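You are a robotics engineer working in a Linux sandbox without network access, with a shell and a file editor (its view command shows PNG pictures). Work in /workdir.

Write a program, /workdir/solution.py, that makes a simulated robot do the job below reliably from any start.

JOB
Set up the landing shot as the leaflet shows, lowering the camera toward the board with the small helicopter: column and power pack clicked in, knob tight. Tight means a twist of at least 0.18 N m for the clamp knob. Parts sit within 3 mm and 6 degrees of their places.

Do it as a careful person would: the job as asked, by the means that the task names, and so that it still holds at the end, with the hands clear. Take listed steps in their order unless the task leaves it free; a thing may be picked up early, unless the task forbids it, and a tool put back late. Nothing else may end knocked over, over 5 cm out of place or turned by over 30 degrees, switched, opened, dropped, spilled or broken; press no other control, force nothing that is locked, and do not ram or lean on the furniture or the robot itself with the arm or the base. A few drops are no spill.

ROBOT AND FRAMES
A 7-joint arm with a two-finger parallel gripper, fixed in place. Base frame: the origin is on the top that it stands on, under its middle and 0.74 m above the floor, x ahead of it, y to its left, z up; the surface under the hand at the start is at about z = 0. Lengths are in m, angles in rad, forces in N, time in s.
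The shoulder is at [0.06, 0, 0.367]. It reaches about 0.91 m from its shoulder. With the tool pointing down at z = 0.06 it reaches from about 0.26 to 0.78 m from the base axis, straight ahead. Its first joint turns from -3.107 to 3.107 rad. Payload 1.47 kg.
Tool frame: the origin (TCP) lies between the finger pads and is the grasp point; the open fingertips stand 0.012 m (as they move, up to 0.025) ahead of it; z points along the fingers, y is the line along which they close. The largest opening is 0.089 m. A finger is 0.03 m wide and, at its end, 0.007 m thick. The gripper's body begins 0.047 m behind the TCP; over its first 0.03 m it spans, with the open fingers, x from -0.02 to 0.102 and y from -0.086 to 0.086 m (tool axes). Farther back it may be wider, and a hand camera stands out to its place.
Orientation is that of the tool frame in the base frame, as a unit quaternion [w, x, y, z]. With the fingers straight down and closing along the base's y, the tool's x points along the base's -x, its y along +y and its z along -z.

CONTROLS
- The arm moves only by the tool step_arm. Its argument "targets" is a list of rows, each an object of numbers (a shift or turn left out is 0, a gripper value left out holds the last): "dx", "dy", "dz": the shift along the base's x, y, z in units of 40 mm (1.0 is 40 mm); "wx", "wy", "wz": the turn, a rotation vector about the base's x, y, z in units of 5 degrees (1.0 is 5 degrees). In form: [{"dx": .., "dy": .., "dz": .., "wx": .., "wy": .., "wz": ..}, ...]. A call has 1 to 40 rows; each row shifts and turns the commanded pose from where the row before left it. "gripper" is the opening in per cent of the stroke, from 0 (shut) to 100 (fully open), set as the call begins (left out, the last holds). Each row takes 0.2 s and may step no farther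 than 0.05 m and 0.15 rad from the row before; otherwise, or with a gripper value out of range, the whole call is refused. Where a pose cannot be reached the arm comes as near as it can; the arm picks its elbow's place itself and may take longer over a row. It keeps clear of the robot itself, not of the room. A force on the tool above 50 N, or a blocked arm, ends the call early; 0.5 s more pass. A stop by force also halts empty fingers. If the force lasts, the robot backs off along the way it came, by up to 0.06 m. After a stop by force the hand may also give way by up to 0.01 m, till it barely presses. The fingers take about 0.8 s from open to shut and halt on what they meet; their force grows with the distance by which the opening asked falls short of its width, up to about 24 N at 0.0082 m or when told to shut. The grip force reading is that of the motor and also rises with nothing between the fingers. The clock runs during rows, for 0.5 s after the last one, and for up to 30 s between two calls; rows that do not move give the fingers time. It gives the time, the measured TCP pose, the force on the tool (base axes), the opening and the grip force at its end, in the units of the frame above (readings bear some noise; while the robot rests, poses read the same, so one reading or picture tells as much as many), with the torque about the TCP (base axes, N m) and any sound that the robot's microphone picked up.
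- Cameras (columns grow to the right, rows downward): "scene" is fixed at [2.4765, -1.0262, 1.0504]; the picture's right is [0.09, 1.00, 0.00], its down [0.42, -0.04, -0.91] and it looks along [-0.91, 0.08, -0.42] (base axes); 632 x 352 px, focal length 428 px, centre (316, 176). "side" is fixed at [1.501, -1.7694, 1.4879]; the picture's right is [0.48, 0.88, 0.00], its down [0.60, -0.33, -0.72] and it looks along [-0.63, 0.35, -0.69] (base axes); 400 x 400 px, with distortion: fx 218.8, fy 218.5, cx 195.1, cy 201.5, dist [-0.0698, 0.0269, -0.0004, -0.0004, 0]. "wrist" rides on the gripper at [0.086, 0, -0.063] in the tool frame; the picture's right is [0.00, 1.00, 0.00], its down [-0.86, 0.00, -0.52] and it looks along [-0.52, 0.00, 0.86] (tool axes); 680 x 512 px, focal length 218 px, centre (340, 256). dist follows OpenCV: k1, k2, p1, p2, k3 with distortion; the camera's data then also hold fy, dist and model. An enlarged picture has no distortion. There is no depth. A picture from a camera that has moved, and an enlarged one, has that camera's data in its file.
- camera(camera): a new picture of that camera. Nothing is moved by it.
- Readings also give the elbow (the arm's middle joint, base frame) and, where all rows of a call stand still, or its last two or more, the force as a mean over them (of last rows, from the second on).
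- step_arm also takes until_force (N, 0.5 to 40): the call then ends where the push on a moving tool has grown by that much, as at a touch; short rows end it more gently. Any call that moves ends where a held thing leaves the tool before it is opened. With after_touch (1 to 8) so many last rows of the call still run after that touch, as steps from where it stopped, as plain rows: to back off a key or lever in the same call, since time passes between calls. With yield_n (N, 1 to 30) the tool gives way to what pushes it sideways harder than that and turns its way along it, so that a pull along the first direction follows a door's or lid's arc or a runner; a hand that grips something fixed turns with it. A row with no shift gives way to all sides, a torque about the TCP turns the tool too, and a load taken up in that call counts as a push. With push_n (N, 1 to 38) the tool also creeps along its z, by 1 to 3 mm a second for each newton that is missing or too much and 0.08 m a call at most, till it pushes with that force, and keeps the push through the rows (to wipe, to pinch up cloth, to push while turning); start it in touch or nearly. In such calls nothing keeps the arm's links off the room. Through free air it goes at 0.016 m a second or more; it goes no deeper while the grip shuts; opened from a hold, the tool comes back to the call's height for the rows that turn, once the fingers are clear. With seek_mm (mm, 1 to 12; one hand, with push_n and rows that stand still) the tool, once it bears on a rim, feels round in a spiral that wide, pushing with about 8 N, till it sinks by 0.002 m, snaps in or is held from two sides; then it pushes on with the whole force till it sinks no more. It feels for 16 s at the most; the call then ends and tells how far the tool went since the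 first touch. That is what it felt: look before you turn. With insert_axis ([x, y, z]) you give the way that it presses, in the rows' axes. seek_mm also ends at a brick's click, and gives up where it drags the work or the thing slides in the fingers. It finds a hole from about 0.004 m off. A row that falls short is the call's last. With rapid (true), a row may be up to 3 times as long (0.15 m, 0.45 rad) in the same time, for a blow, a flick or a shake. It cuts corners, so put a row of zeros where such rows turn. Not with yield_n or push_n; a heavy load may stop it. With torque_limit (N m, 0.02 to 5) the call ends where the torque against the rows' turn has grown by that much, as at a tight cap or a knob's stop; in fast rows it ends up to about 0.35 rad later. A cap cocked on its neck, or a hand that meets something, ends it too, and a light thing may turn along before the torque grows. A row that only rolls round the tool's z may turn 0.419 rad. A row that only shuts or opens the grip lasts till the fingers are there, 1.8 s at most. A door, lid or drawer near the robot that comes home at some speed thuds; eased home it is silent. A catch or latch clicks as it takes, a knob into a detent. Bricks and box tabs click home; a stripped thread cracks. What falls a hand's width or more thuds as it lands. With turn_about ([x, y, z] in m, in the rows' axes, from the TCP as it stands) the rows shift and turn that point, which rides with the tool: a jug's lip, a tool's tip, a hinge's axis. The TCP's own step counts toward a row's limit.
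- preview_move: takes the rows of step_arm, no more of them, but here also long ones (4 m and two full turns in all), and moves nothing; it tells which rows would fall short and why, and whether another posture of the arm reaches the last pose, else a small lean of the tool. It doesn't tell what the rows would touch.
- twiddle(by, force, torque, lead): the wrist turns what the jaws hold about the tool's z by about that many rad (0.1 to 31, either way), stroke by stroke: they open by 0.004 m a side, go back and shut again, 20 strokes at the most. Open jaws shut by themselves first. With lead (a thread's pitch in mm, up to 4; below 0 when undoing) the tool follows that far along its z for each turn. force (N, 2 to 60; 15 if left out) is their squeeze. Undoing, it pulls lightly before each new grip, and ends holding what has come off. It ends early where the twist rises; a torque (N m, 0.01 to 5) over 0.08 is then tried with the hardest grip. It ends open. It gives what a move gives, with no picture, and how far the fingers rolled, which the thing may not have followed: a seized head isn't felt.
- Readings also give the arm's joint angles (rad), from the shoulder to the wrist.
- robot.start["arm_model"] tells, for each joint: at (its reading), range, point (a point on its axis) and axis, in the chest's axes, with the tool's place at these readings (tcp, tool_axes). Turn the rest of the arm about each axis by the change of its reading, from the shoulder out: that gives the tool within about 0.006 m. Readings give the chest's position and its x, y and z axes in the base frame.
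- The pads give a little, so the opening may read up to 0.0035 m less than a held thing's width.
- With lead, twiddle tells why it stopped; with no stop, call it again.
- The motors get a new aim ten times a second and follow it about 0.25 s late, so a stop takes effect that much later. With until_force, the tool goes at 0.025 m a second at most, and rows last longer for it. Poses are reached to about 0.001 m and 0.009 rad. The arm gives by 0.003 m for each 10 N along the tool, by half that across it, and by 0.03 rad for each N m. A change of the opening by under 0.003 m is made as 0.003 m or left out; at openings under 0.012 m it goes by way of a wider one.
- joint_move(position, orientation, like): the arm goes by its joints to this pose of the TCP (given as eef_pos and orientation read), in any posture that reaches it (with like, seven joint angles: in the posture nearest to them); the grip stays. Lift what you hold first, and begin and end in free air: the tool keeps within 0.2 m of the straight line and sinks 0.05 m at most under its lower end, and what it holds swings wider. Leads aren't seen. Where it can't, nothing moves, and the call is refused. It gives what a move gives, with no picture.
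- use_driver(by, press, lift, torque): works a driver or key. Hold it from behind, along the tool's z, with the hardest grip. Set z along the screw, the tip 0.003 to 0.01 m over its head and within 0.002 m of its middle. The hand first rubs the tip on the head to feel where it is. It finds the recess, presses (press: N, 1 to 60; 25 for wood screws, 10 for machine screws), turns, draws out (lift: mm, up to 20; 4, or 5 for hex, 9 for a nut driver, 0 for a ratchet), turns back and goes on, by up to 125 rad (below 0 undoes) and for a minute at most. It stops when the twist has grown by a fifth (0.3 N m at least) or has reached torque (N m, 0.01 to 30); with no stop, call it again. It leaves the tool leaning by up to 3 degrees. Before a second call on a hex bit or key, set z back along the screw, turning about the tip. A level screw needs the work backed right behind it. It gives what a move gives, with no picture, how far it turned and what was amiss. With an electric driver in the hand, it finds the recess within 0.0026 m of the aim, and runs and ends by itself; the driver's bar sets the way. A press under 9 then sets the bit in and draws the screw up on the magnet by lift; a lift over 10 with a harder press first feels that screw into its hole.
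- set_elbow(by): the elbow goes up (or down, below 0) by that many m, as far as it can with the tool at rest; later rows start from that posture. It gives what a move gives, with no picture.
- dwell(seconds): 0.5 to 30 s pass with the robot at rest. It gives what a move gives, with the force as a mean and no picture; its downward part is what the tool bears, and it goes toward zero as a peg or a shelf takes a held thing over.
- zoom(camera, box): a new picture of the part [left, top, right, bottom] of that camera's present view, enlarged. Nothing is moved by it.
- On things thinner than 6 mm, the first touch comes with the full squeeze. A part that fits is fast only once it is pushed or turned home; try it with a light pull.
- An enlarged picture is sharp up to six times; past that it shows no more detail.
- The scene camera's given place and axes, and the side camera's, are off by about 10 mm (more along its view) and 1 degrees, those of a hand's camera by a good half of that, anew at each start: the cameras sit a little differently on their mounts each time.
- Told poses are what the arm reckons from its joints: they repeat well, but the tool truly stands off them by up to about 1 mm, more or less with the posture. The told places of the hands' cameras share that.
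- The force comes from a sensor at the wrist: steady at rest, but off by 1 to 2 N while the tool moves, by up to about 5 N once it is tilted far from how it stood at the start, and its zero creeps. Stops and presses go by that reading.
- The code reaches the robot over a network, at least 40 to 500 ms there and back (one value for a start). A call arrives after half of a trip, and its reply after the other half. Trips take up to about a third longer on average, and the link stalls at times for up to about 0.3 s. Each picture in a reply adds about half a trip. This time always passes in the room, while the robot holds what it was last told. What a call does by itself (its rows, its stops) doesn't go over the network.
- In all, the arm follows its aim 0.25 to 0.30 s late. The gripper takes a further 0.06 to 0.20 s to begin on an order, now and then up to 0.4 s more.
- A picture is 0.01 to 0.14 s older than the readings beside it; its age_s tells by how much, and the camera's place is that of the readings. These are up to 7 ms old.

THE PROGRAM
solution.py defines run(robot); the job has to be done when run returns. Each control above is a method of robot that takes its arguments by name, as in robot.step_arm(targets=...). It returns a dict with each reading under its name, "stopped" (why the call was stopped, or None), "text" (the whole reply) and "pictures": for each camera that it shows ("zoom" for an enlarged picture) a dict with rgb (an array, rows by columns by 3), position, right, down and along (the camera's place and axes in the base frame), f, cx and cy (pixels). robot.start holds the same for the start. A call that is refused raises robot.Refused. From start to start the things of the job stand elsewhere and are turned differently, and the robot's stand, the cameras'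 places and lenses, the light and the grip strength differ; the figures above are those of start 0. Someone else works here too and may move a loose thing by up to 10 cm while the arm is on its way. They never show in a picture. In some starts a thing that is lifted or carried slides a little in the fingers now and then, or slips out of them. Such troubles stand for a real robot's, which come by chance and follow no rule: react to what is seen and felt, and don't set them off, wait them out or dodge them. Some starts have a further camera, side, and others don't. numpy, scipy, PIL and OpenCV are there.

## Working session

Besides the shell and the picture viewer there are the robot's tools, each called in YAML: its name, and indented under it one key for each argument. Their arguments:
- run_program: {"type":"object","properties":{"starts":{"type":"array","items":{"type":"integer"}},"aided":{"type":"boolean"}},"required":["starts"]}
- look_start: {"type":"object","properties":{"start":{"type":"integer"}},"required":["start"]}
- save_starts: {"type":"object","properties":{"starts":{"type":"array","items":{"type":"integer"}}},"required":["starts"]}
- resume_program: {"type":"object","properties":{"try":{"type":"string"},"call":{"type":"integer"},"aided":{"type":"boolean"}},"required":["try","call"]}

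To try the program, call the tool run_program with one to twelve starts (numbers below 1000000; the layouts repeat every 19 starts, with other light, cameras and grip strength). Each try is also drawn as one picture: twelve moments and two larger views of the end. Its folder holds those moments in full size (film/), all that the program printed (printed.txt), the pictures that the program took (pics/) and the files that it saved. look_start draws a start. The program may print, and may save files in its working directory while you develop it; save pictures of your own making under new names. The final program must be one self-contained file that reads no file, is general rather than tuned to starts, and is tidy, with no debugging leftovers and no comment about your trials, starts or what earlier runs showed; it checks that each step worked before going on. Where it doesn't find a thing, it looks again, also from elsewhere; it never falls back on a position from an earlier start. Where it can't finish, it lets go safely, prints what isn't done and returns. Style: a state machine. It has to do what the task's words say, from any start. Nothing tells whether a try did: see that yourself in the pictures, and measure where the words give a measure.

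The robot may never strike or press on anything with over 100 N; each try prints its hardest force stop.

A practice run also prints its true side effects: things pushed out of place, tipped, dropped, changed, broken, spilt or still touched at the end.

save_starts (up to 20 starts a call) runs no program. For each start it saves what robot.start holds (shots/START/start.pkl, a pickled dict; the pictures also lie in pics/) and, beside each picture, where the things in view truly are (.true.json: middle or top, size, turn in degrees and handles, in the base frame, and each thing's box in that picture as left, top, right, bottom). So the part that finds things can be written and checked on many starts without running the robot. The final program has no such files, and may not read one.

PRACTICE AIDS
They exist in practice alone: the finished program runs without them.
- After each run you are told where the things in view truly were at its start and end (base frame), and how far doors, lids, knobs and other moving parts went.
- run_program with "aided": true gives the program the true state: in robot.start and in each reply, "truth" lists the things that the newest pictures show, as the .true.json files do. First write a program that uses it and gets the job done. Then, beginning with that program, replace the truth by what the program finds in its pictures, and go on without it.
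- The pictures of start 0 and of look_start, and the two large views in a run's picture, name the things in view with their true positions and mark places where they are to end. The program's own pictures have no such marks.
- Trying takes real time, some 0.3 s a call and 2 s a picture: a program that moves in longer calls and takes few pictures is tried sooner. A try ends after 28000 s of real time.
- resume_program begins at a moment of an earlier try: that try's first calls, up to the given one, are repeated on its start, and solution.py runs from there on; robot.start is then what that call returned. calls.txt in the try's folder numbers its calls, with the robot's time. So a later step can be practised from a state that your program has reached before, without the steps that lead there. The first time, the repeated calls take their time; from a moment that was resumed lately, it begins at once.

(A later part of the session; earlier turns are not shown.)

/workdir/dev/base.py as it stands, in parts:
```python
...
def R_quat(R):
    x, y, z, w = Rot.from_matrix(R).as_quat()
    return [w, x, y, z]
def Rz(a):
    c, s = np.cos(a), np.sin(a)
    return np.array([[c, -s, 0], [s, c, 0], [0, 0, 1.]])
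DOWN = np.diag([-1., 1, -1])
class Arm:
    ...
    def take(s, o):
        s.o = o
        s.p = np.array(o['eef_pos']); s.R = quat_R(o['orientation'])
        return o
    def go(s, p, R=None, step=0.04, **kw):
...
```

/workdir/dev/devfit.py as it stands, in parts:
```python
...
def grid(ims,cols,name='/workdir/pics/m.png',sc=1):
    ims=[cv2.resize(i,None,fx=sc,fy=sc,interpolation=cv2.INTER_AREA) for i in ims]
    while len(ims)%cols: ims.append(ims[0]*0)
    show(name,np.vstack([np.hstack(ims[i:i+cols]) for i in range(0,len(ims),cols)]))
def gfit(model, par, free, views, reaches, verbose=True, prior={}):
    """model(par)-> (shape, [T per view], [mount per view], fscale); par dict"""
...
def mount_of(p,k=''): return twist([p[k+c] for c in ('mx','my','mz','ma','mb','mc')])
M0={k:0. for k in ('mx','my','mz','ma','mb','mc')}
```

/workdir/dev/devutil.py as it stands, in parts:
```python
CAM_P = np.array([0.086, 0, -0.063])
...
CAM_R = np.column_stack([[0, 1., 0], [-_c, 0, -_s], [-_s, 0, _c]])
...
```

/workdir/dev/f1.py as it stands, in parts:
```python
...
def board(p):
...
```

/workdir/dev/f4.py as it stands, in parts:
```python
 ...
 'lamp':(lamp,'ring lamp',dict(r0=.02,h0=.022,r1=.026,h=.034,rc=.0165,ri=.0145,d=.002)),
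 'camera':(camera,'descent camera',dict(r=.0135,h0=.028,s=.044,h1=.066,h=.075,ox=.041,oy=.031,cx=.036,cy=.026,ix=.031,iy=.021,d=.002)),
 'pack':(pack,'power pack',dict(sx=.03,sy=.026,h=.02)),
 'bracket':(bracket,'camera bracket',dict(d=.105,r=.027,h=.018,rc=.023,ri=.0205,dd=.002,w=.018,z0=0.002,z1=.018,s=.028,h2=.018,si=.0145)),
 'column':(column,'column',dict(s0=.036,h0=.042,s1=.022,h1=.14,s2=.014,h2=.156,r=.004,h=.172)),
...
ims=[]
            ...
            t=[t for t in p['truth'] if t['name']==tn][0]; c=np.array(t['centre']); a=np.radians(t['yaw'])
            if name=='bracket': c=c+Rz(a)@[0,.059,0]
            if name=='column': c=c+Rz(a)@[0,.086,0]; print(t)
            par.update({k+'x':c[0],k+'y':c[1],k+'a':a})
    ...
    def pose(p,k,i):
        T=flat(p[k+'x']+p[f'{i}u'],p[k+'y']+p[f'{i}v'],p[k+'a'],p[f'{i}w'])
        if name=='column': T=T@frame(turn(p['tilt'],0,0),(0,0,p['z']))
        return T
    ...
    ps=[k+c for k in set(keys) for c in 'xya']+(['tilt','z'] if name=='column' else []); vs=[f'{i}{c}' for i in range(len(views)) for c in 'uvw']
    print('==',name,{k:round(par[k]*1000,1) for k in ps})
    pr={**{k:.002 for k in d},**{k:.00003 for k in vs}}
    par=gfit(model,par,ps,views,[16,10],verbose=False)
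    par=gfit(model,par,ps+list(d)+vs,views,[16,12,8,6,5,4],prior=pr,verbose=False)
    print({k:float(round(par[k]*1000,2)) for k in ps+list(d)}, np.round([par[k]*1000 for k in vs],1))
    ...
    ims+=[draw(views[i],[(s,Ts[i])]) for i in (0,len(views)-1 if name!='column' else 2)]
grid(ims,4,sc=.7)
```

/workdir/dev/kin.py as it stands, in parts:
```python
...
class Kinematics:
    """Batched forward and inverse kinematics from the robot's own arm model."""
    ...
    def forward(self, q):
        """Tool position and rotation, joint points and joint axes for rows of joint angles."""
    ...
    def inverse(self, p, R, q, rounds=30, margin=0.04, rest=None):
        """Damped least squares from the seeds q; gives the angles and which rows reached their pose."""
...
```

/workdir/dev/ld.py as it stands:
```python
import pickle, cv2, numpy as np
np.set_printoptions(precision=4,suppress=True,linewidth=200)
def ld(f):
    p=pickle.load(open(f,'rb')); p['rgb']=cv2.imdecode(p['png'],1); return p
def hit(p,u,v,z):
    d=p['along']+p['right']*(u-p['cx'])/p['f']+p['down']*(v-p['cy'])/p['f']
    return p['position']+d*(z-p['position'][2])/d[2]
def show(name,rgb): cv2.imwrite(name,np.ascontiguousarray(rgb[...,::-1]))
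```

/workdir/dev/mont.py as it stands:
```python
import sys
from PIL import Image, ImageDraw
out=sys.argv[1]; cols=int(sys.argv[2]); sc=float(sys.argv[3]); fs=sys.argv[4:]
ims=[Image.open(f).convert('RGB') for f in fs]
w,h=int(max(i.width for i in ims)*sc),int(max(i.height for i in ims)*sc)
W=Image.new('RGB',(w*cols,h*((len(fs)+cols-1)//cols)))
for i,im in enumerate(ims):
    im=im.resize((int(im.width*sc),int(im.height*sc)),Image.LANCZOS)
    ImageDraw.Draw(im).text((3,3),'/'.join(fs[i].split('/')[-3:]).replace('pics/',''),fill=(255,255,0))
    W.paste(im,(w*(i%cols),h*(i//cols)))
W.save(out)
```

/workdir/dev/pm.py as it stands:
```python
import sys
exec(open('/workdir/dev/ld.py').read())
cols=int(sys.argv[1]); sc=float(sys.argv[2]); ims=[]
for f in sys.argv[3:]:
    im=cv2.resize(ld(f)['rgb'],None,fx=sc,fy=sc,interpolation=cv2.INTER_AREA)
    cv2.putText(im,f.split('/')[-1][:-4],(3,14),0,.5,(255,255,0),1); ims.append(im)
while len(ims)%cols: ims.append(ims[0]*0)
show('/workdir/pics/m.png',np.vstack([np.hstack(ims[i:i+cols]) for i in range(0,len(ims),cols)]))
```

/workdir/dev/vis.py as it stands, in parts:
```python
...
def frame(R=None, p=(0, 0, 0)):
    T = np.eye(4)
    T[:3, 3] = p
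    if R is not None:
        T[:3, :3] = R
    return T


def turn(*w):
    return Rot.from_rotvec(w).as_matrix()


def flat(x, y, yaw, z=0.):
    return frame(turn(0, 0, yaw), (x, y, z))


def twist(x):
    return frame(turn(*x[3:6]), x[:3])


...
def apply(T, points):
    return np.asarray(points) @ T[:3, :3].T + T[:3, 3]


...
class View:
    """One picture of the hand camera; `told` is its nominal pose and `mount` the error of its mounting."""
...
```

View /workdir/pics/m.png

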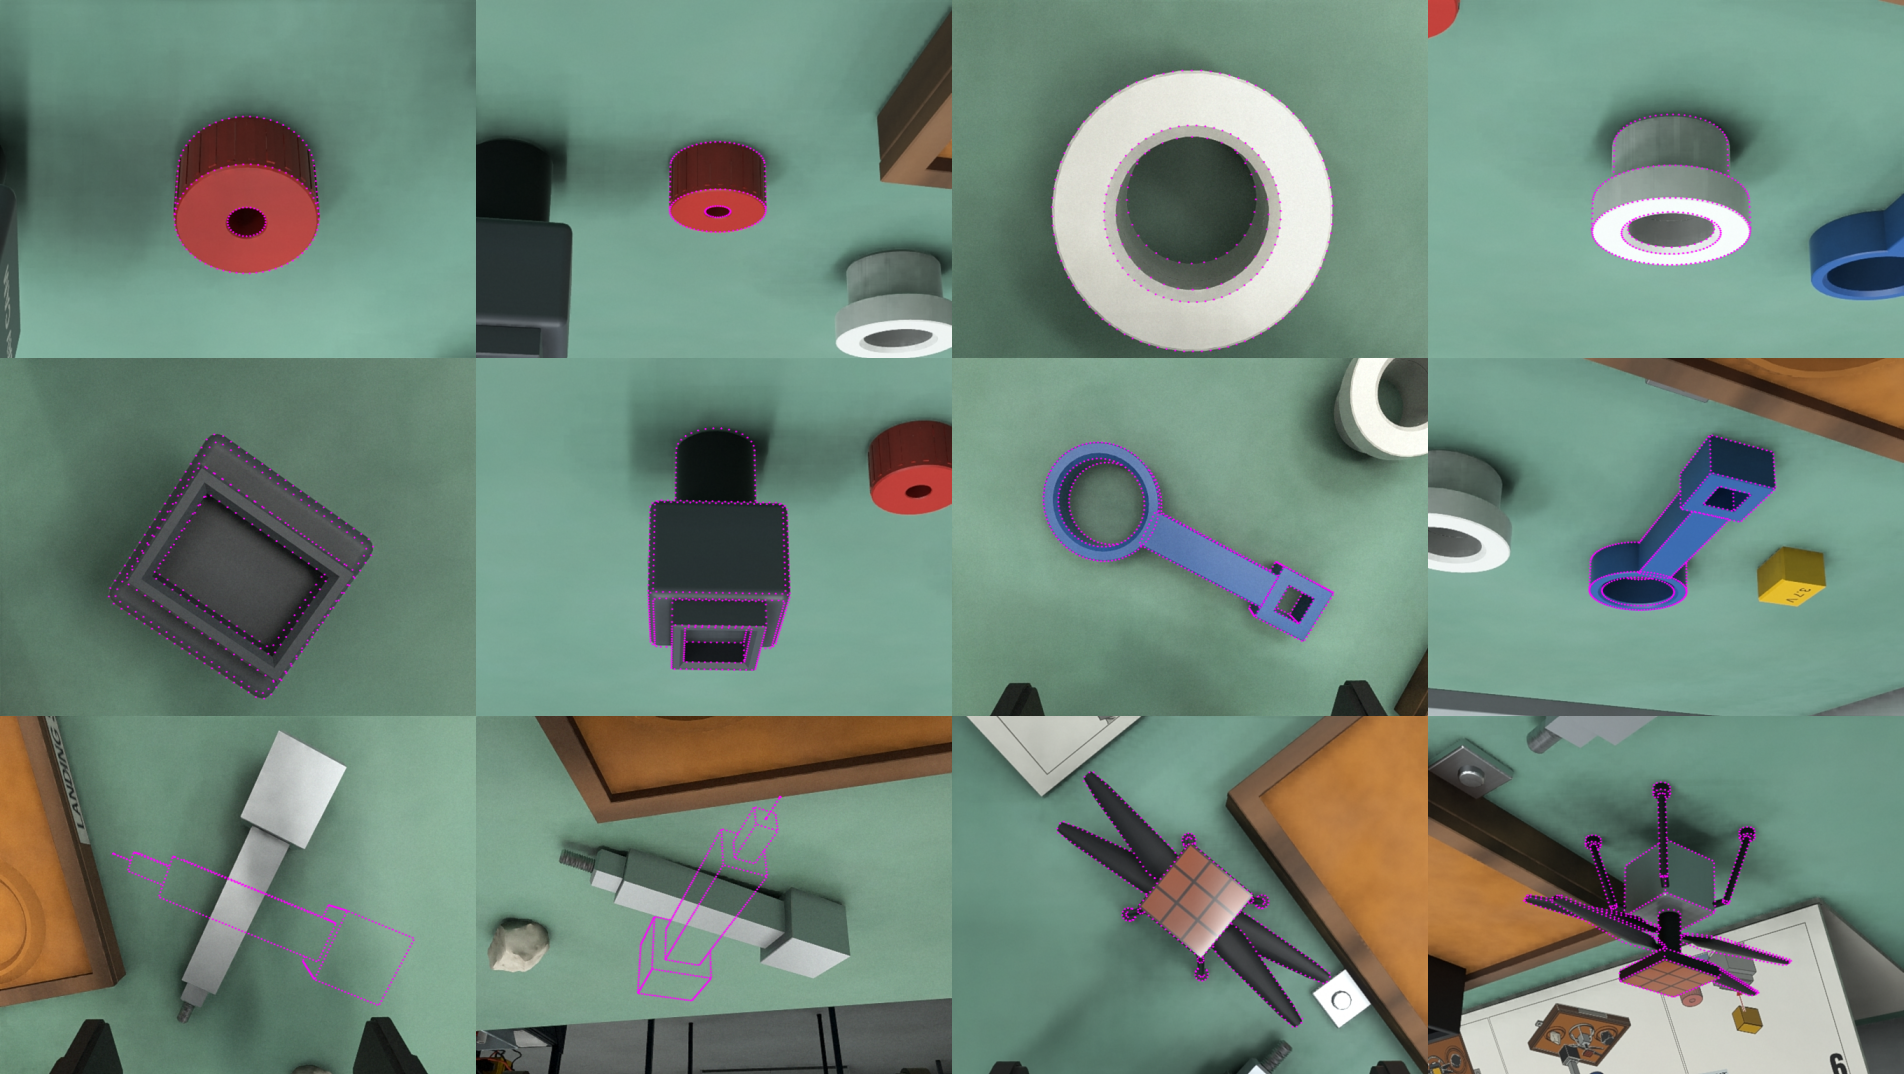

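```bash
cd /workdir; python3 - <<'EOF'
s=open('dev/f4.py').read()
s=s.replace("c=c+Rz(a)@[0,.086,0]; print(t)","c=c+Rz(a)@[-.086,0,0]")
s=s.replace("turn(p['tilt'],0,0)","turn(0,p['tilt'],0)")
s=s.replace("p[f'{i}w'])\n","p[f'{i}w']-.0008)\n")
s=s.replace("ox=.041,oy=.031,cx=.036,cy=.026,ix=.031,iy=.021,d=.002","ox=.0386,oy=.0286,cx=.0342,cy=.0242,ix=.0306,iy=.0206,d=.002").replace("h0=.028,s=.044,h1=.066","h0=.032,s=.044,h1=.067")
s=s.replace("rc=.023,ri=.0205,dd=.002","rc=.0225,ri=.020,dd=.0025").replace("z0=0.002","z0=0.0")
s=s.replace("[16,12,8,6,5,4]","[8,6,5,4,4] if name!='column' else [16,12,8,6,5,4]")
s=s.replace("    print('==',name,{k:round(par[k]*1000,1) for k in ps})\n","    print('==',name)\n")
s=s.replace("grid(ims,4,sc=.7)","grid(ims[:4],2,sc=1)")
s=s.replace("            if name=='bracket'","            if name=='pack': a+=np.pi/2\n            if name=='bracket'")
open('dev/f4.py','w').write(s)
EOF
python3 dev/f4.py column pack camera bracket knob lamp helicopter
```

```text
== column
{'Ax': 48.92, 'Ay': 468.51, 'Aa': 947.53, 'tilt': 1644.14, 'z': 21.59, 's0': 36.17, 'h0': 41.46, 's1': 22.21, 'h1': 138.51, 's2': 14.03, 'h2': 153.3, 'r': 3.75, 'h': 170.32} [ 0.2 -0.  -0.1 -0.  -0.1  0.1 -0.1  0.6  0.3 -0.4 -0.6 -0.3  0.3  0.   0. ]
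== pack
{'Bx': 728.77, 'By': 411.59, 'Ba': -1494.66, 'Ax': 476.4, 'Ay': 212.67, 'Aa': 473.99, 'sx': 26.48, 'sy': 24.81, 'h': 20.4} [-0.   0.1  0.2  0.  -0.1 -0.1 -0.  -0.   0. ]
== camera
{'Bx': 658.35, 'By': 69.87, 'Ba': -3082.77, 'Ax': 88.92, 'Ay': 303.27, 'Aa': -889.63, 'r': 13.78, 'h0': 32.85, 's': 43.54, 'h1': 66.79, 'h': 75.88, 'ox': 37.82, 'oy': 27.74, 'cx': 33.59, 'cy': 23.58, 'ix': 30.66, 'iy': 20.64, 'd': 1.64} [ 0.2  0.3  0.1  0.2 -0.2 -0.1  0.   0.  -0.  -0.4 -0.2  0.4 -0.1 -0.   0.   0.1  0.   0.1 -0.3 -0.1 -0.1  0.3 -0.1  0.1 -0.1  0.3 -0.1]
== bracket
{'Bx': 664.34, 'By': 333.65, 'Ba': 1608.81, 'Ax': 372.44, 'Ay': 204.79, 'Aa': -105.81, 'd': 105.89, 'r': 27.11, 'h': 17.64, 'rc': 22.5, 'ri': 20.49, 'dd': 1.81, 'w': 17.7, 'z0': 0.2, 'z1': 17.43, 's': 28.8, 'h2': 17.35, 'si': 14.69} [ 0.  -0.3  0.1  0.3 -0.3  0.3 -0.3  0.7  0.8 -0.1 -0.1 -0.   0.1  0.1  0.1]
== knob
{'Bx': 650.1, 'By': 138.78, 'Ba': -1681.52, 'r': 15.97, 'h': 18.25, 'ri': 4.28} [-0.2  0.1 -0.3  0.   0.   0.   0.2 -0.2  0.4 -0.   0.   0. ]
== lamp
{'Bx': 721.04, 'By': 232.14, 'Ba': 1030.39, 'Ax': 271.0, 'Ay': 205.95, 'Aa': -1799.45, 'r0': 19.49, 'h0': 23.32, 'r1': 26.13, 'h': 34.52, 'rc': 16.45, 'ri': 14.38, 'd': 1.64} [ 0.4 -0.4 -0.1  0.2 -0.   0.2  0.2  0.1 -0.1 -0.3 -0.2  0.1 -0.5  0.5  0.2  0.  -0.2 -0.1 -0.   0.2  0.1]
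== helicopter
{'Bx': 286.23, 'By': 378.1, 'Ba': -1341.15, 'bx': 27.19, 'by': 27.68, 'b0': 15.26, 'b1': 39.91, 'mr': 4.76, 'p0': 64.88, 'px': 29.41, 'py': 29.6, 'h': 69.59, 'f': 24.14, 'fr': 3.4, 'fh': 4.24, 'k': 16.94, 'kz': 35.34, 'lr': 1.49, 'a1': 176.73, 'z1': 48.82, 'a2': -172.85, 'z2': 57.72, 'bl': 62.73, 'bt': 2.37, 'bm': 20.63, 'bw': 6.6} [-0.1 -0.2  0.   0.1 -0.   0.   0.   0.1  0.  -0.1  0.1  0.1]
```

View /workdir/pics/m.png

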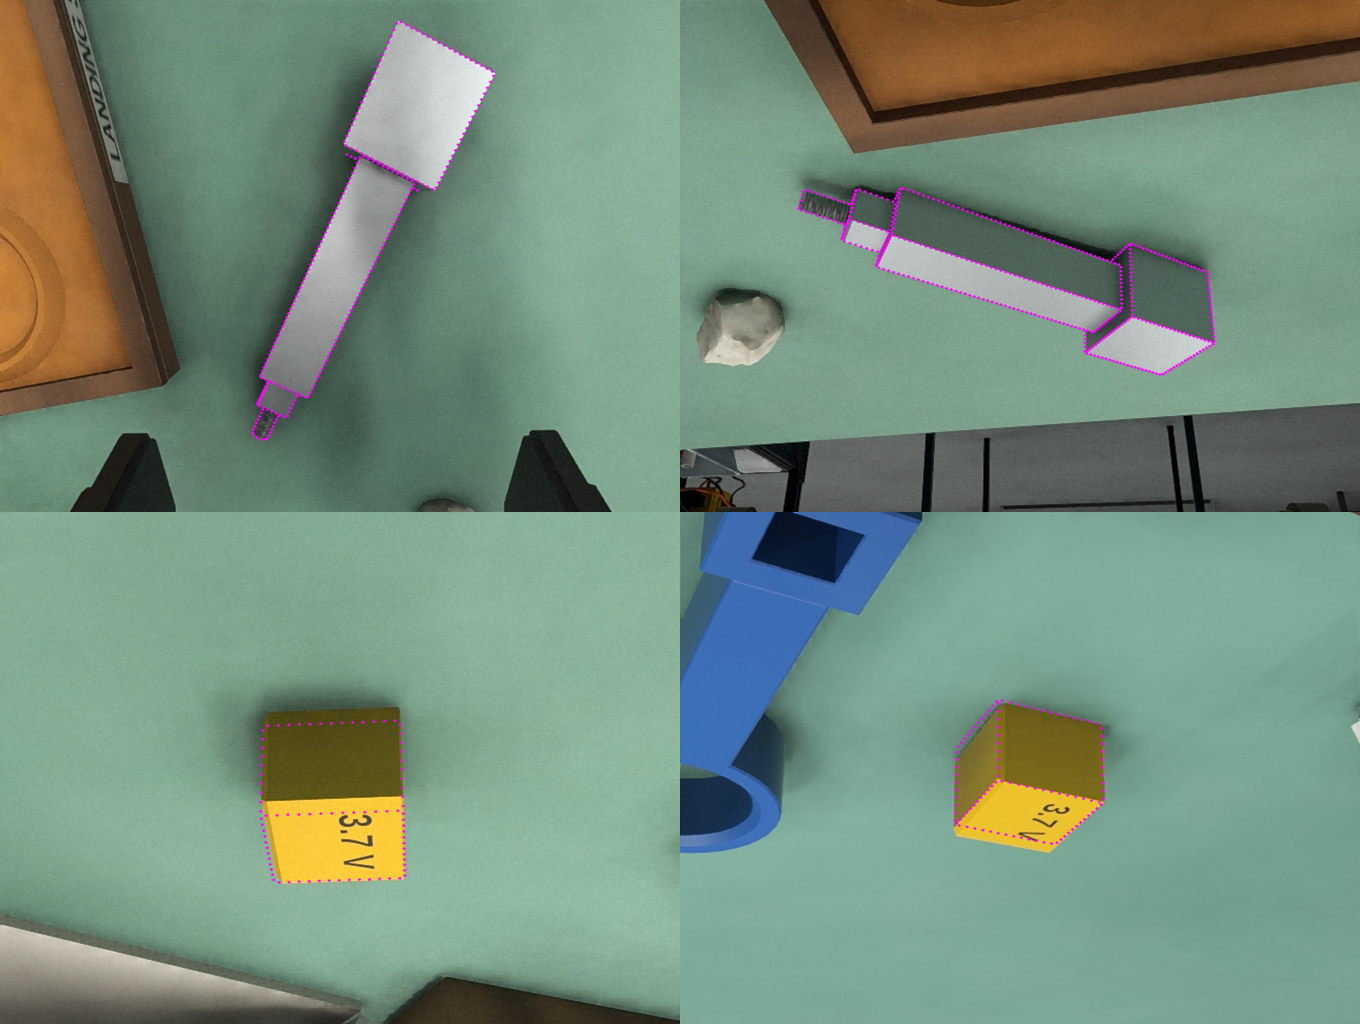

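```bash
cd /workdir
python3 -c "
exec(open('dev/devfit.py').read())
import glob
for run in ('008_start4','009_start1'):
  L=[]
  for f in sorted(glob.glob(f'runs/{run}/*.pkl')):
    p=ld(f); t,R=p['tool']; L.append(np.r_[R.T@(p['position']-t),R.T@p['along'],R.T@p['right']])
  print(np.mean(L,0),np.std(L,0))
"
cat > dev/e2.py <<'EOF'
def run(robot):
    np.set_printoptions(precision=4,suppress=True,linewidth=200)
    a = Arm(robot); K = Kinematics(robot.start)
    def rep(s,o=None):
        if o: a.take(o)
        o=a.o; print(s,o['time_s'],a.p,o['orientation'],o['joint angles'],o['contact_force'],o['width'],o['finger_force'],o['stopped'])
    R=DOWN; p=np.array([0.45,-0.05,0.15])
    q,ok=K.inverse(p,R,[0.9,0,-1,2.1,0,1,-2.8]); print(q,ok)
    a.go([0.45,-0.05,0.3])
    rep('jm',robot.joint_move(position=list(p),orientation=R_quat(R),like=list(q[0])))
    for i in range(2): rep('still',robot.step_arm(targets=[{}]*5))
    for i in range(3): rep('dx',robot.step_arm(targets=[{'dx':0.005}]))
    rep('dz',robot.step_arm(targets=[{'dz':-.5}]*4))
    rep('dz',robot.step_arm(targets=[{'dz':.5}]*4))
    print(robot.preview_move(targets=[{'dx':-8}])['text'])
    print(robot.preview_move(targets=[{'dx':1}]))
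    rep('dz',robot.step_arm(targets=[{'dz':-.5}]*5))
    for g in (100,60,40,20,0):
        rep('g',robot.step_arm(targets=[{}],gripper=g))
        rep('touch',robot.step_arm(targets=[{'dz':-.1}]*15,until_force=4))
        rep('still',robot.step_arm(targets=[{}]*3))
        rep('up',robot.step_arm(targets=[{'dz':.5}]))
    print(a.o['text'])
    rep('touch',robot.step_arm(targets=[{'dz':-.025}]*30,until_force=3)); print(a.o['text'])
    for i in range(3): rep('in',robot.step_arm(targets=[{'dz':-.025}]))
    for i in range(3): rep('still',robot.step_arm(targets=[{}]*3))
    rep('push',robot.step_arm(targets=[{}]*10,push_n=20)); print(a.o['text'])
    for i in range(2): rep('still',robot.step_arm(targets=[{}]*3))
    rep('up',robot.step_arm(targets=[{'dz':.5}]))
    rep('dwell',robot.dwell(seconds=0.5))
EOF
cat dev/base.py dev/kin.py dev/devutil.py dev/e2.py > solution.py
```

```text
[ 0.0863  0.0002 -0.0631 -0.5168  0.0011  0.8561  0.0014  1.     -0.0004] [0.0006 0.0005 0.0004 0.0017 0.0014 0.001  0.001  0.     0.0013]
[ 0.0861  0.0001 -0.063  -0.5164 -0.0004  0.8563 -0.0002  1.      0.0003] [0.0004 0.0005 0.0004 0.0012 0.001  0.0007 0.0011 0.     0.0013]
```

run_program:
  starts: [4]

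```text
start 4: the program ran to its end; ended at 65 s after 44 calls; force stops 0; side effects: none; picture: runs/010_start4/film.png
truly, at the start (base frame, m): black boulder middle [0.25, 0.105, 0.015], turned 46.0 degrees; white boulder middle [0.171, 0.1, 0.015], turned 83.0 degrees; small helicopter middle [0.287, 0.378, 0.035], turned -77.0 degrees; camera bracket middle [0.723, 0.335, 0.009], turned 92.0 degrees; ring lamp middle [0.722, 0.232, 0.017], turned 58.0 degrees; descent camera middle [0.659, 0.07, 0.038], turned -177.0 degrees; column middle [0.198, 0.28, 0.015], turned 10.0 degrees; clamp knob middle [0.65, 0.138, 0.009], turned -96.0 degrees; power pack middle [0.731, 0.412, 0.01], turned -174.0 degrees; camera rig leaflet middle [0.47, 0.564, 0.133], turned 0.0 degrees
truly, at the end (base frame, m): black boulder middle [0.25, 0.105, 0.015], turned 46.0 degrees; small helicopter middle [0.287, 0.378, 0.035], turned -77.0 degrees; camera bracket middle [0.723, 0.335, 0.009], turned 92.0 degrees; ring lamp middle [0.722, 0.232, 0.017], turned 58.0 degrees; descent camera middle [0.659, 0.07, 0.038], turned -177.0 degrees; column middle [0.198, 0.28, 0.015], turned 10.0 degrees; clamp knob middle [0.65, 0.138, 0.009], turned -96.0 degrees; power pack middle [0.731, 0.412, 0.01], turned -174.0 degrees
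 -0.721, -2.423, 2.368, -1.201, 0.485, -2.405]
elbow: [0.2079, -0.1702, 0.5609]
joints allow a turn about the tool's z of: [6.109, -0.698]
chest position: [0.0, -0.0, 0.3671]
chest axes: [[1.0, 0.0, 0.0], [0.0, 1.0, 0.0], [0.0, 0.0, 1.0]]
stopped in row 22: the force on the tool changed by as much as was asked; the commanded pose now lies on the row's line, as far along as the tool got
in 51.4 [ 0.4505 -0.0501  0.0243] [0.0, 0.002, 1.0, -0.001] [2.135, -0.721, -2.423, 2.368, -1.203, 0.485, -2.405] [-1.1, -0.1, 3.3] 0.0 22.7 None
in 52.4 [ 0.4505 -0.0501  0.0243] [0.0, 0.002, 1.0, -0.001] [2.135, -0.721, -2.423, 2.368, -1.203, 0.487, -2.405] [-2.0, -0.2, 6.0] 0.0 22.8 None
in 53.3 [ 0.4505 -0.0501  0.0243] [0.0, 0.002, 1.0, -0.001] [2.135, -0.721, -2.423, 2.368, -1.203, 0.487, -2.403] [-2.9, -0.3, 9.0] 0.0 22.9 None
still 54.7 [ 0.4505 -0.0501  0.0243] [0.0, 0.002, 1.0, -0.001] [2.135, -0.721, -2.423, 2.368, -1.203, 0.487, -2.403] [-3.0, -0.2, 8.9] 0.0 22.6 None
still 56.1 [ 0.4505 -0.0501  0.0243] [0.0, 0.002, 1.0, -0.001] [2.135, -0.721, -2.423, 2.368, -1.203, 0.487, -2.403] [-3.1, -0.3, 8.9] 0.0 22.3 None
still 57.6 [ 0.4505 -0.0501  0.0243] [0.0, 0.002, 1.0, -0.001] [2.135, -0.721, -2.423, 2.368, -1.203, 0.487, -2.403] [-3.0, -0.3, 8.9] 0.0 22.4 None
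push 60.4 [ 0.4505 -0.05    0.0242] [0.0, 0.002, 1.0, -0.002] [2.135, -0.723, -2.421, 2.368, -1.206, 0.489, -2.402] [-7.0, -0.9, 20.7] 0.0 22.3 None
time_s: 60.4
eef_pos: [0.4505, -0.05, 0.0242]
orientation: [0.0, 0.002, 1.0, -0.002]
contact_force: [-7.0, -0.9, 20.7]
mean force: [-6.67, -0.8, 19.72]
ft_torque: [-0.02, 0.13, -0.02]
width: 0.0
finger_force: 22.3
joint angles: [2.135, -0.723, -2.421, 2.368, -1.206, 0.489, -2.402]
elbow: [0.2088, -0.1699, 0.561]
joints allow a turn about the tool's z of: [6.109, -0.698]
chest position: [-0.0001, -0.0, 0.3671]
chest axes: [[1.0, 0.0, 0.0003], [0.0, 1.0, 0.0], [-0.0003, 0.0, 1.0]]
still 61.7 [ 0.4505 -0.05    0.0242] [0.0, 0.002, 1.0, -0.002] [2.135, -0.723, -2.421, 2.368, -1.206, 0.489, -2.402] [-7.0, -0.8, 20.6] 0.0 22.6 None
still 63.1 [ 0.4505 -0.05    0.0242] [0.0, 0.002, 1.0, -0.002] [2.135, -0.723, -2.421, 2.368, -1.206, 0.489, -2.402] [-6.9, -0.8, 20.6] 0.0 23.3 None
up 64.1 [ 0.4502 -0.0498  0.0374] [0.0, 0.002, 1.0, -0.001] [2.093, -0.689, -2.372, 2.389, -1.162, 0.504, -2.435] [-0.1, 0.1, 0.1] 0.0 22.7 None
dwell 65.3 [ 0.4503 -0.0498  0.0373] [0.0, 0.002, 1.0, -0.001] [2.093, -0.689, -2.372, 2.389, -1.162, 0.504, -2.435] [-0.2, 0.1, 0.0] 0.0 22.4 None
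```

```bash
cd /workdir; head -60 runs/010_start4/printed.txt | cut -c1-260
```

```text
[[ 1.8031 -0.25   -1.9713  2.5104 -0.432   0.5751 -2.9519]] [ True]
jm 4.6 [ 0.4497 -0.0496  0.1501] [0.0, 0.002, 1.0, 0.0] [1.782, -0.262, -1.95, 2.51, -0.454, 0.581, -2.932] [-0.1, 0.1, 0.2] 0.0887 0.1 None
still 6.4 [ 0.4497 -0.0495  0.1502] [0.0, 0.002, 1.0, 0.0] [1.78, -0.262, -1.948, 2.51, -0.454, 0.581, -2.932] [-0.1, 0.1, 0.2] 0.0887 0.1 None
still 8.1 [ 0.4497 -0.0495  0.1502] [0.0, 0.002, 1.0, 0.0] [1.78, -0.262, -1.948, 2.51, -0.454, 0.581, -2.932] [0.0, 0.2, 0.2] 0.0887 0.1 None
dx 9.1 [ 0.45   -0.0495  0.1501] [0.0, 0.002, 1.0, -0.001] [1.761, -0.279, -1.932, 2.506, -0.483, 0.588, -2.909] [-0.1, -0.2, -0.2] 0.0887 0.0 None
dx 10.1 [ 0.4507 -0.0497  0.1499] [0.0, 0.002, 1.0, 0.0] [1.745, -0.298, -1.918, 2.503, -0.513, 0.597, -2.889] [-0.1, 0.0, 0.0] 0.0887 0.0 None
dx 11.0 [ 0.4507 -0.0498  0.1499] [0.0, 0.002, 1.0, -0.001] [1.728, -0.314, -1.901, 2.499, -0.543, 0.607, -2.868] [-0.1, 0.1, 0.1] 0.0887 0.0 None
dz 12.6 [ 0.451  -0.0502  0.0703] [0.0, 0.002, 1.0, 0.0] [2.1, -0.536, -2.349, 2.443, -0.92, 0.476, -2.601] [0.0, 0.1, 0.2] 0.0887 0.1 None
dz 14.2 [ 0.4501 -0.0496  0.1499] [0.001, 0.002, 1.0, -0.001] [1.696, -0.344, -1.871, 2.498, -0.59, 0.621, -2.833] [0.0, -0.2, -0.1] 0.0887 0.1 None
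would fall short: row 1 (row 1: joint 4 at its end (1 is at the shoulder); short by 0.097 m and 0.0 rad; no clear posture reaches the last pose from here)
{'stopped': None, 'text': 'every row is in reach', 'every row is in reach': '', 'pictures': {}}
dz 16.5 [ 0.4501 -0.0501  0.0491] [0.0, 0.002, 1.0, 0.0] [2.142, -0.607, -2.41, 2.417, -1.035, 0.461, -2.519] [0.0, -0.1, 0.3] 0.0887 0.1 None
g 17.4 [ 0.45   -0.05    0.0494] [0.0, 0.002, 1.0, -0.001] [2.14, -0.606, -2.409, 2.417, -1.033, 0.461, -2.519] [0.1, -0.1, 0.2] 0.0887 0.1 None
touch 20.4 [ 0.4505 -0.0498  0.0121] [0.0, 0.001, 1.0, 0.0] [2.225, -0.721, -2.519, 2.354, -1.192, 0.428, -2.402] [0.1, 0.0, 0.1] 0.0887 0.4 stopped in row 11: the force on the tool changed by as much as was asked; the commanded pose now lies on the row's line
still 21.8 [ 0.4504 -0.0498  0.0121] [0.0, 0.002, 1.0, 0.0] [2.225, -0.721, -2.519, 2.356, -1.194, 0.428, -2.402] [0.3, 0.0, 0.3] 0.0887 0.5 None
up 22.8 [ 0.4501 -0.05    0.0323] [0.0, 0.002, 1.0, -0.001] [2.168, -0.667, -2.449, 2.389, -1.126, 0.454, -2.452] [-0.1, 0.0, -0.1] 0.0887 0.1 None
g 24.1 [ 0.4503 -0.05    0.0321] [0.0, 0.002, 1.0, -0.001] [2.168, -0.667, -2.449, 2.388, -1.124, 0.456, -2.454] [-0.1, 0.1, -0.1] 0.0528 0.0 None
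touch 25.7 [ 0.4499 -0.0501  0.0225] [0.0, 0.002, 1.0, 0.0] [2.185, -0.698, -2.475, 2.372, -1.168, 0.447, -2.423] [-0.2, -0.5, 1.2] 0.0528 0.0 stopped in row 4: the force on the tool changed by as much as was asked; the commanded pose now lies on the row's lin
still 27.1 [ 0.4509 -0.0501  0.0224] [0.0, 0.002, 1.0, 0.0] [2.187, -0.7, -2.475, 2.37, -1.166, 0.449, -2.424] [0.0, 0.2, 0.2] 0.0528 0.1 None
up 28.0 [ 0.4499 -0.0497  0.0421] [0.0, 0.002, 1.0, -0.001] [2.128, -0.646, -2.403, 2.403, -1.1, 0.473, -2.473] [0.0, -0.1, -0.2] 0.0528 0.1 None
g 29.4 [ 0.4501 -0.0497  0.042 ] [0.0, 0.002, 1.0, -0.001] [2.128, -0.648, -2.403, 2.403, -1.1, 0.475, -2.473] [0.0, -0.1, 0.0] 0.036 0.0 None
touch 31.4 [ 0.4502 -0.0496  0.0246] [0.0, 0.002, 1.0, 0.0] [2.166, -0.702, -2.452, 2.374, -1.173, 0.463, -2.421] [0.0, 0.0, 0.4] 0.036 0.0 stopped in row 7: the force on the tool changed by as much as was asked; the commanded pose now lies on the row's line, 
still 32.7 [ 0.4502 -0.0497  0.0246] [0.0, 0.002, 1.0, 0.0] [2.166, -0.702, -2.452, 2.374, -1.173, 0.461, -2.421] [0.0, 0.2, 0.4] 0.036 0.4 None
up 33.7 [ 0.4502 -0.0501  0.044 ] [0.0, 0.002, 1.0, -0.001] [2.107, -0.649, -2.381, 2.403, -1.105, 0.487, -2.471] [0.0, 0.1, 0.0] 0.036 0.1 None
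g 35.0 [ 0.4501 -0.0501  0.0439] [0.0, 0.002, 1.0, -0.001] [2.107, -0.651, -2.381, 2.403, -1.105, 0.487, -2.471] [0.1, 0.1, -0.1] 0.018 0.1 None
touch 37.0 [ 0.4501 -0.0502  0.0254] [0.0, 0.002, 1.0, -0.001] [2.147, -0.709, -2.435, 2.374, -1.185, 0.475, -2.416] [0.1, -0.4, 0.5] 0.018 0.1 stopped in row 7: the force on the tool changed by as much as was asked; the commanded pose now lies on the row's li
still 38.4 [ 0.45   -0.0501  0.0254] [0.0, 0.002, 1.0, -0.001] [2.147, -0.707, -2.435, 2.374, -1.185, 0.473, -2.414] [0.1, -0.1, 0.4] 0.018 0.0 None
up 39.4 [ 0.4501 -0.0501  0.0454] [0.0, 0.002, 1.0, -0.001] [2.087, -0.656, -2.361, 2.403, -1.114, 0.499, -2.468] [0.0, -0.2, 0.0] 0.018 0.0 None
g 40.7 [ 0.4501 -0.0497  0.0451] [0.0, 0.002, 1.0, -0.001] [2.089, -0.656, -2.361, 2.403, -1.115, 0.499, -2.466] [-0.1, 0.0, 0.0] 0.0 22.8 None
touch 42.9 [ 0.4502 -0.0503  0.0244] [0.0, 0.002, 1.0, -0.001] [2.149, -0.712, -2.436, 2.372, -1.19, 0.475, -2.412] [-0.2, -0.2, 1.0] 0.0 22.8 stopped in row 7: the force on the tool changed by as much as was asked; the commanded pose now lies on the row's lin
still 44.3 [ 0.4502 -0.0502  0.0244] [0.0, 0.002, 1.0, -0.001] [2.149, -0.71, -2.436, 2.372, -1.19, 0.475, -2.412] [-0.1, -0.2, 0.5] 0.0 22.5 None
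up 45.2 [ 0.4503 -0.0493  0.0444] [0.001, 0.002, 1.0, -0.001] [2.091, -0.66, -2.365, 2.402, -1.121, 0.499, -2.461] [0.0, 0.0, -0.2] 0.0 22.4 None
time_s: 45.2
eef_pos: [0.4503, -0.0493, 0.0444]
orientation: [0.001, 0.002, 1.0, -0.001]
contact_force: [0.0, 0.0, -0.2]
ft_torque: [0.0, 0.0, -0.01]
width: 0.0
finger_force: 22.4
joint angles: [2.091, -0.66, -2.365, 2.402, -1.121, 0.499, -2.461]
elbow: [0.196, -0.163, 0.5761]
joints allow a turn about the tool's z of: [6.109, -0.698]
chest position: [0.0, -0.0, 0.3671]
chest axes: [[1.0, 0.0, 0.0], [0.0, 1.0, 0.0], [0.0, 0.0, 1.0]]
touch 50.4 [ 0.4505 -0.0501  0.0243] [0.0, 0.002, 1.0, -0.001] [2.135, -0.721, -2.423, 2.368, -1.201, 0.485, -2.405] [-0.2, -0.1, 0.5] 0.0 22.6 stopped in row 22: the force on the tool changed by as much as was asked; the commanded pose now lies on the row's l
time_s: 50.4
eef_pos: [0.4505, -0.0501, 0.0243]
orientation: [0.0, 0.002, 1.0, -0.001]
contact_force: [-0.2, -0.1, 0.5]
ft_torque: [0.01, -0.01, 0.01]
width: 0.0
finger_force: 22.6
joint angles: [2.135, -0.721, -2.423, 2.368, -1.201, 0.485, -2.405]
elbow: [0.2079, -0.1702, 0.5609]
joints allow a turn about the tool's z of: [6.109, -0.698]
chest position: [0.0, -0.0, 0.3671]
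chest axes: [[1.0, 0.0, 0.0], [0.0, 1.0, 0.0], [0.0, 0.0, 1.0]]
stopped in row 22: the force on the tool changed by as much as was asked; the commanded pose now lies on the row's line, as far along as the tool got
in 51.4 [ 0.4505 -0.0501  0.0243] [0.0, 0.002, 1.0, -0.001] [2.135, -0.721, -2.423, 2.368, -1.203, 0.485, -2.405] [-1.1, -0.1, 3.3] 0.0 22.7 None
in 52.4 [ 0.4505 -0.0501  0.0243] [0.0, 0.002, 1.0, -0.001] [2.135, -0.721, -2.423, 2.368, -1.203, 0.487, -2.405] [-2.0, -0.2, 6.0] 0.0 22.8 None
```

```bash
cd /workdir; cat > dev/f5.py <<'EOF'
__name__='x'
exec(open('dev/f1.py').read()); exec(open('dev/kin.py').read()); exec(open('dev/devutil.py').read())
from scipy.optimize import least_squares
BP=pickle.load(open('dev/boardpar2.pkl','rb'))
S=board(BP)
for k,run,st in (('A','009_start1',1),('B','008_start4',4)):
    K=Kinematics(pickle.load(open(f'shots/{st}/start.pkl','rb')))
    B=flat(BP[k+'x'],BP[k+'y'],BP[k+'a']); rows=[]
    for f in sorted(glob.glob(f'runs/{run}/board_*.pkl')):
        p=ld(f); v=View(p,np.eye(4))
        par={c:BP[k+c] for c in M0}
        par=gfit(lambda q:(S,[B],[mount_of(q)],1),par,list(M0),[v],[4,3,3],verbose=False)
        pos,R,_,_=K.forward(p['q'])
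        rows.append((v.pose,v.told,frame(p['tool'][1],p['tool'][0])@frame(CAM_R,CAM_P),frame(R[0],pos[0])@frame(CAM_R,CAM_P)))
    P=apply(frame(),[[0,0,.2]])
    for name,sel in (('told',[1]),('tool',[2]),('fk',[3]),('told+tool',[1,2]),('all',[1,2,3])):
        def res(x):
            out=[]
            for r in rows:
                e=0
                for j in sel:
                    D=inv(twist(x[6:])@r[0])@r[j]@twist(x[:6]); e=e+np.r_[apply(D,P)[0]-P[0],.2*Rot.from_matrix(D[:3,:3]).as_rotvec()]/len(sel)
                out.append(e)
            return np.array(out).ravel()
        s=least_squares(res,np.zeros(12)); r=s.fun.reshape(-1,6)
        print(run,name,(r.std(0)*1000).round(2),(s.x*1000).round(1))
EOF
python3 dev/f5.py
```

```text
009_start1 told [0.18 0.19 0.34 0.1  0.14 0.07] [-0.4 -2.9 -7.3  2.8  5.   6.7 -1.7  1.1 -0.1 -0.9 -1.1 -3.7]
009_start1 tool [0.14 0.13 0.04 0.19 0.07 0.17] [-0.8 -3.4 -6.9  3.5  7.5  4.6 -0.3  0.1 -1.2  0.5 -0.4 -0.4]
009_start1 fk [0.46 0.3  0.31 0.16 0.26 0.09] [-0.6 -3.1 -7.1  3.4  6.7  5.  -0.3  0.3 -0.6  0.2 -0.7 -1.5]
009_start1 told+tool [0.15 0.08 0.16 0.1  0.1  0.11] [-0.6 -3.1 -7.1  3.1  6.3  5.6 -1.   0.6 -0.7 -0.2 -0.7 -2. ]
009_start1 all [0.11 0.11 0.13 0.11 0.09 0.07] [-0.6 -3.1 -7.1  3.2  6.4  5.4 -0.8  0.5 -0.6 -0.  -0.7 -1.9]
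008_start4 told [0.17 0.14 0.15 0.13 0.09 0.05] [ -1.3  -3.4 -10.8  -9.4  -1.    2.8  -0.7   1.   -0.3   0.5   0.2  -2.2]
008_start4 tool [0.15 0.21 0.27 0.25 0.05 0.18] [ -1.3  -4.  -10.2  -9.5  -1.2   1.4  -0.3   0.9  -0.9  -0.1   0.5  -2.2]
008_start4 fk [0.41 0.11 0.26 0.17 0.11 0.17] [-1.1 -4.5 -9.9 -9.2 -1.2  2.4 -0.5  1.1 -1.1 -0.4  0.6 -3.2]
008_start4 told+tool [0.06 0.15 0.2  0.18 0.06 0.09] [ -1.3  -3.7 -10.5  -9.5  -1.1   2.1  -0.5   0.9  -0.6   0.2   0.3  -2.2]
008_start4 all [0.14 0.13 0.21 0.17 0.05 0.08] [ -1.2  -4.  -10.3  -9.4  -1.1   2.2  -0.5   1.   -0.8   0.    0.4  -2.5]
```

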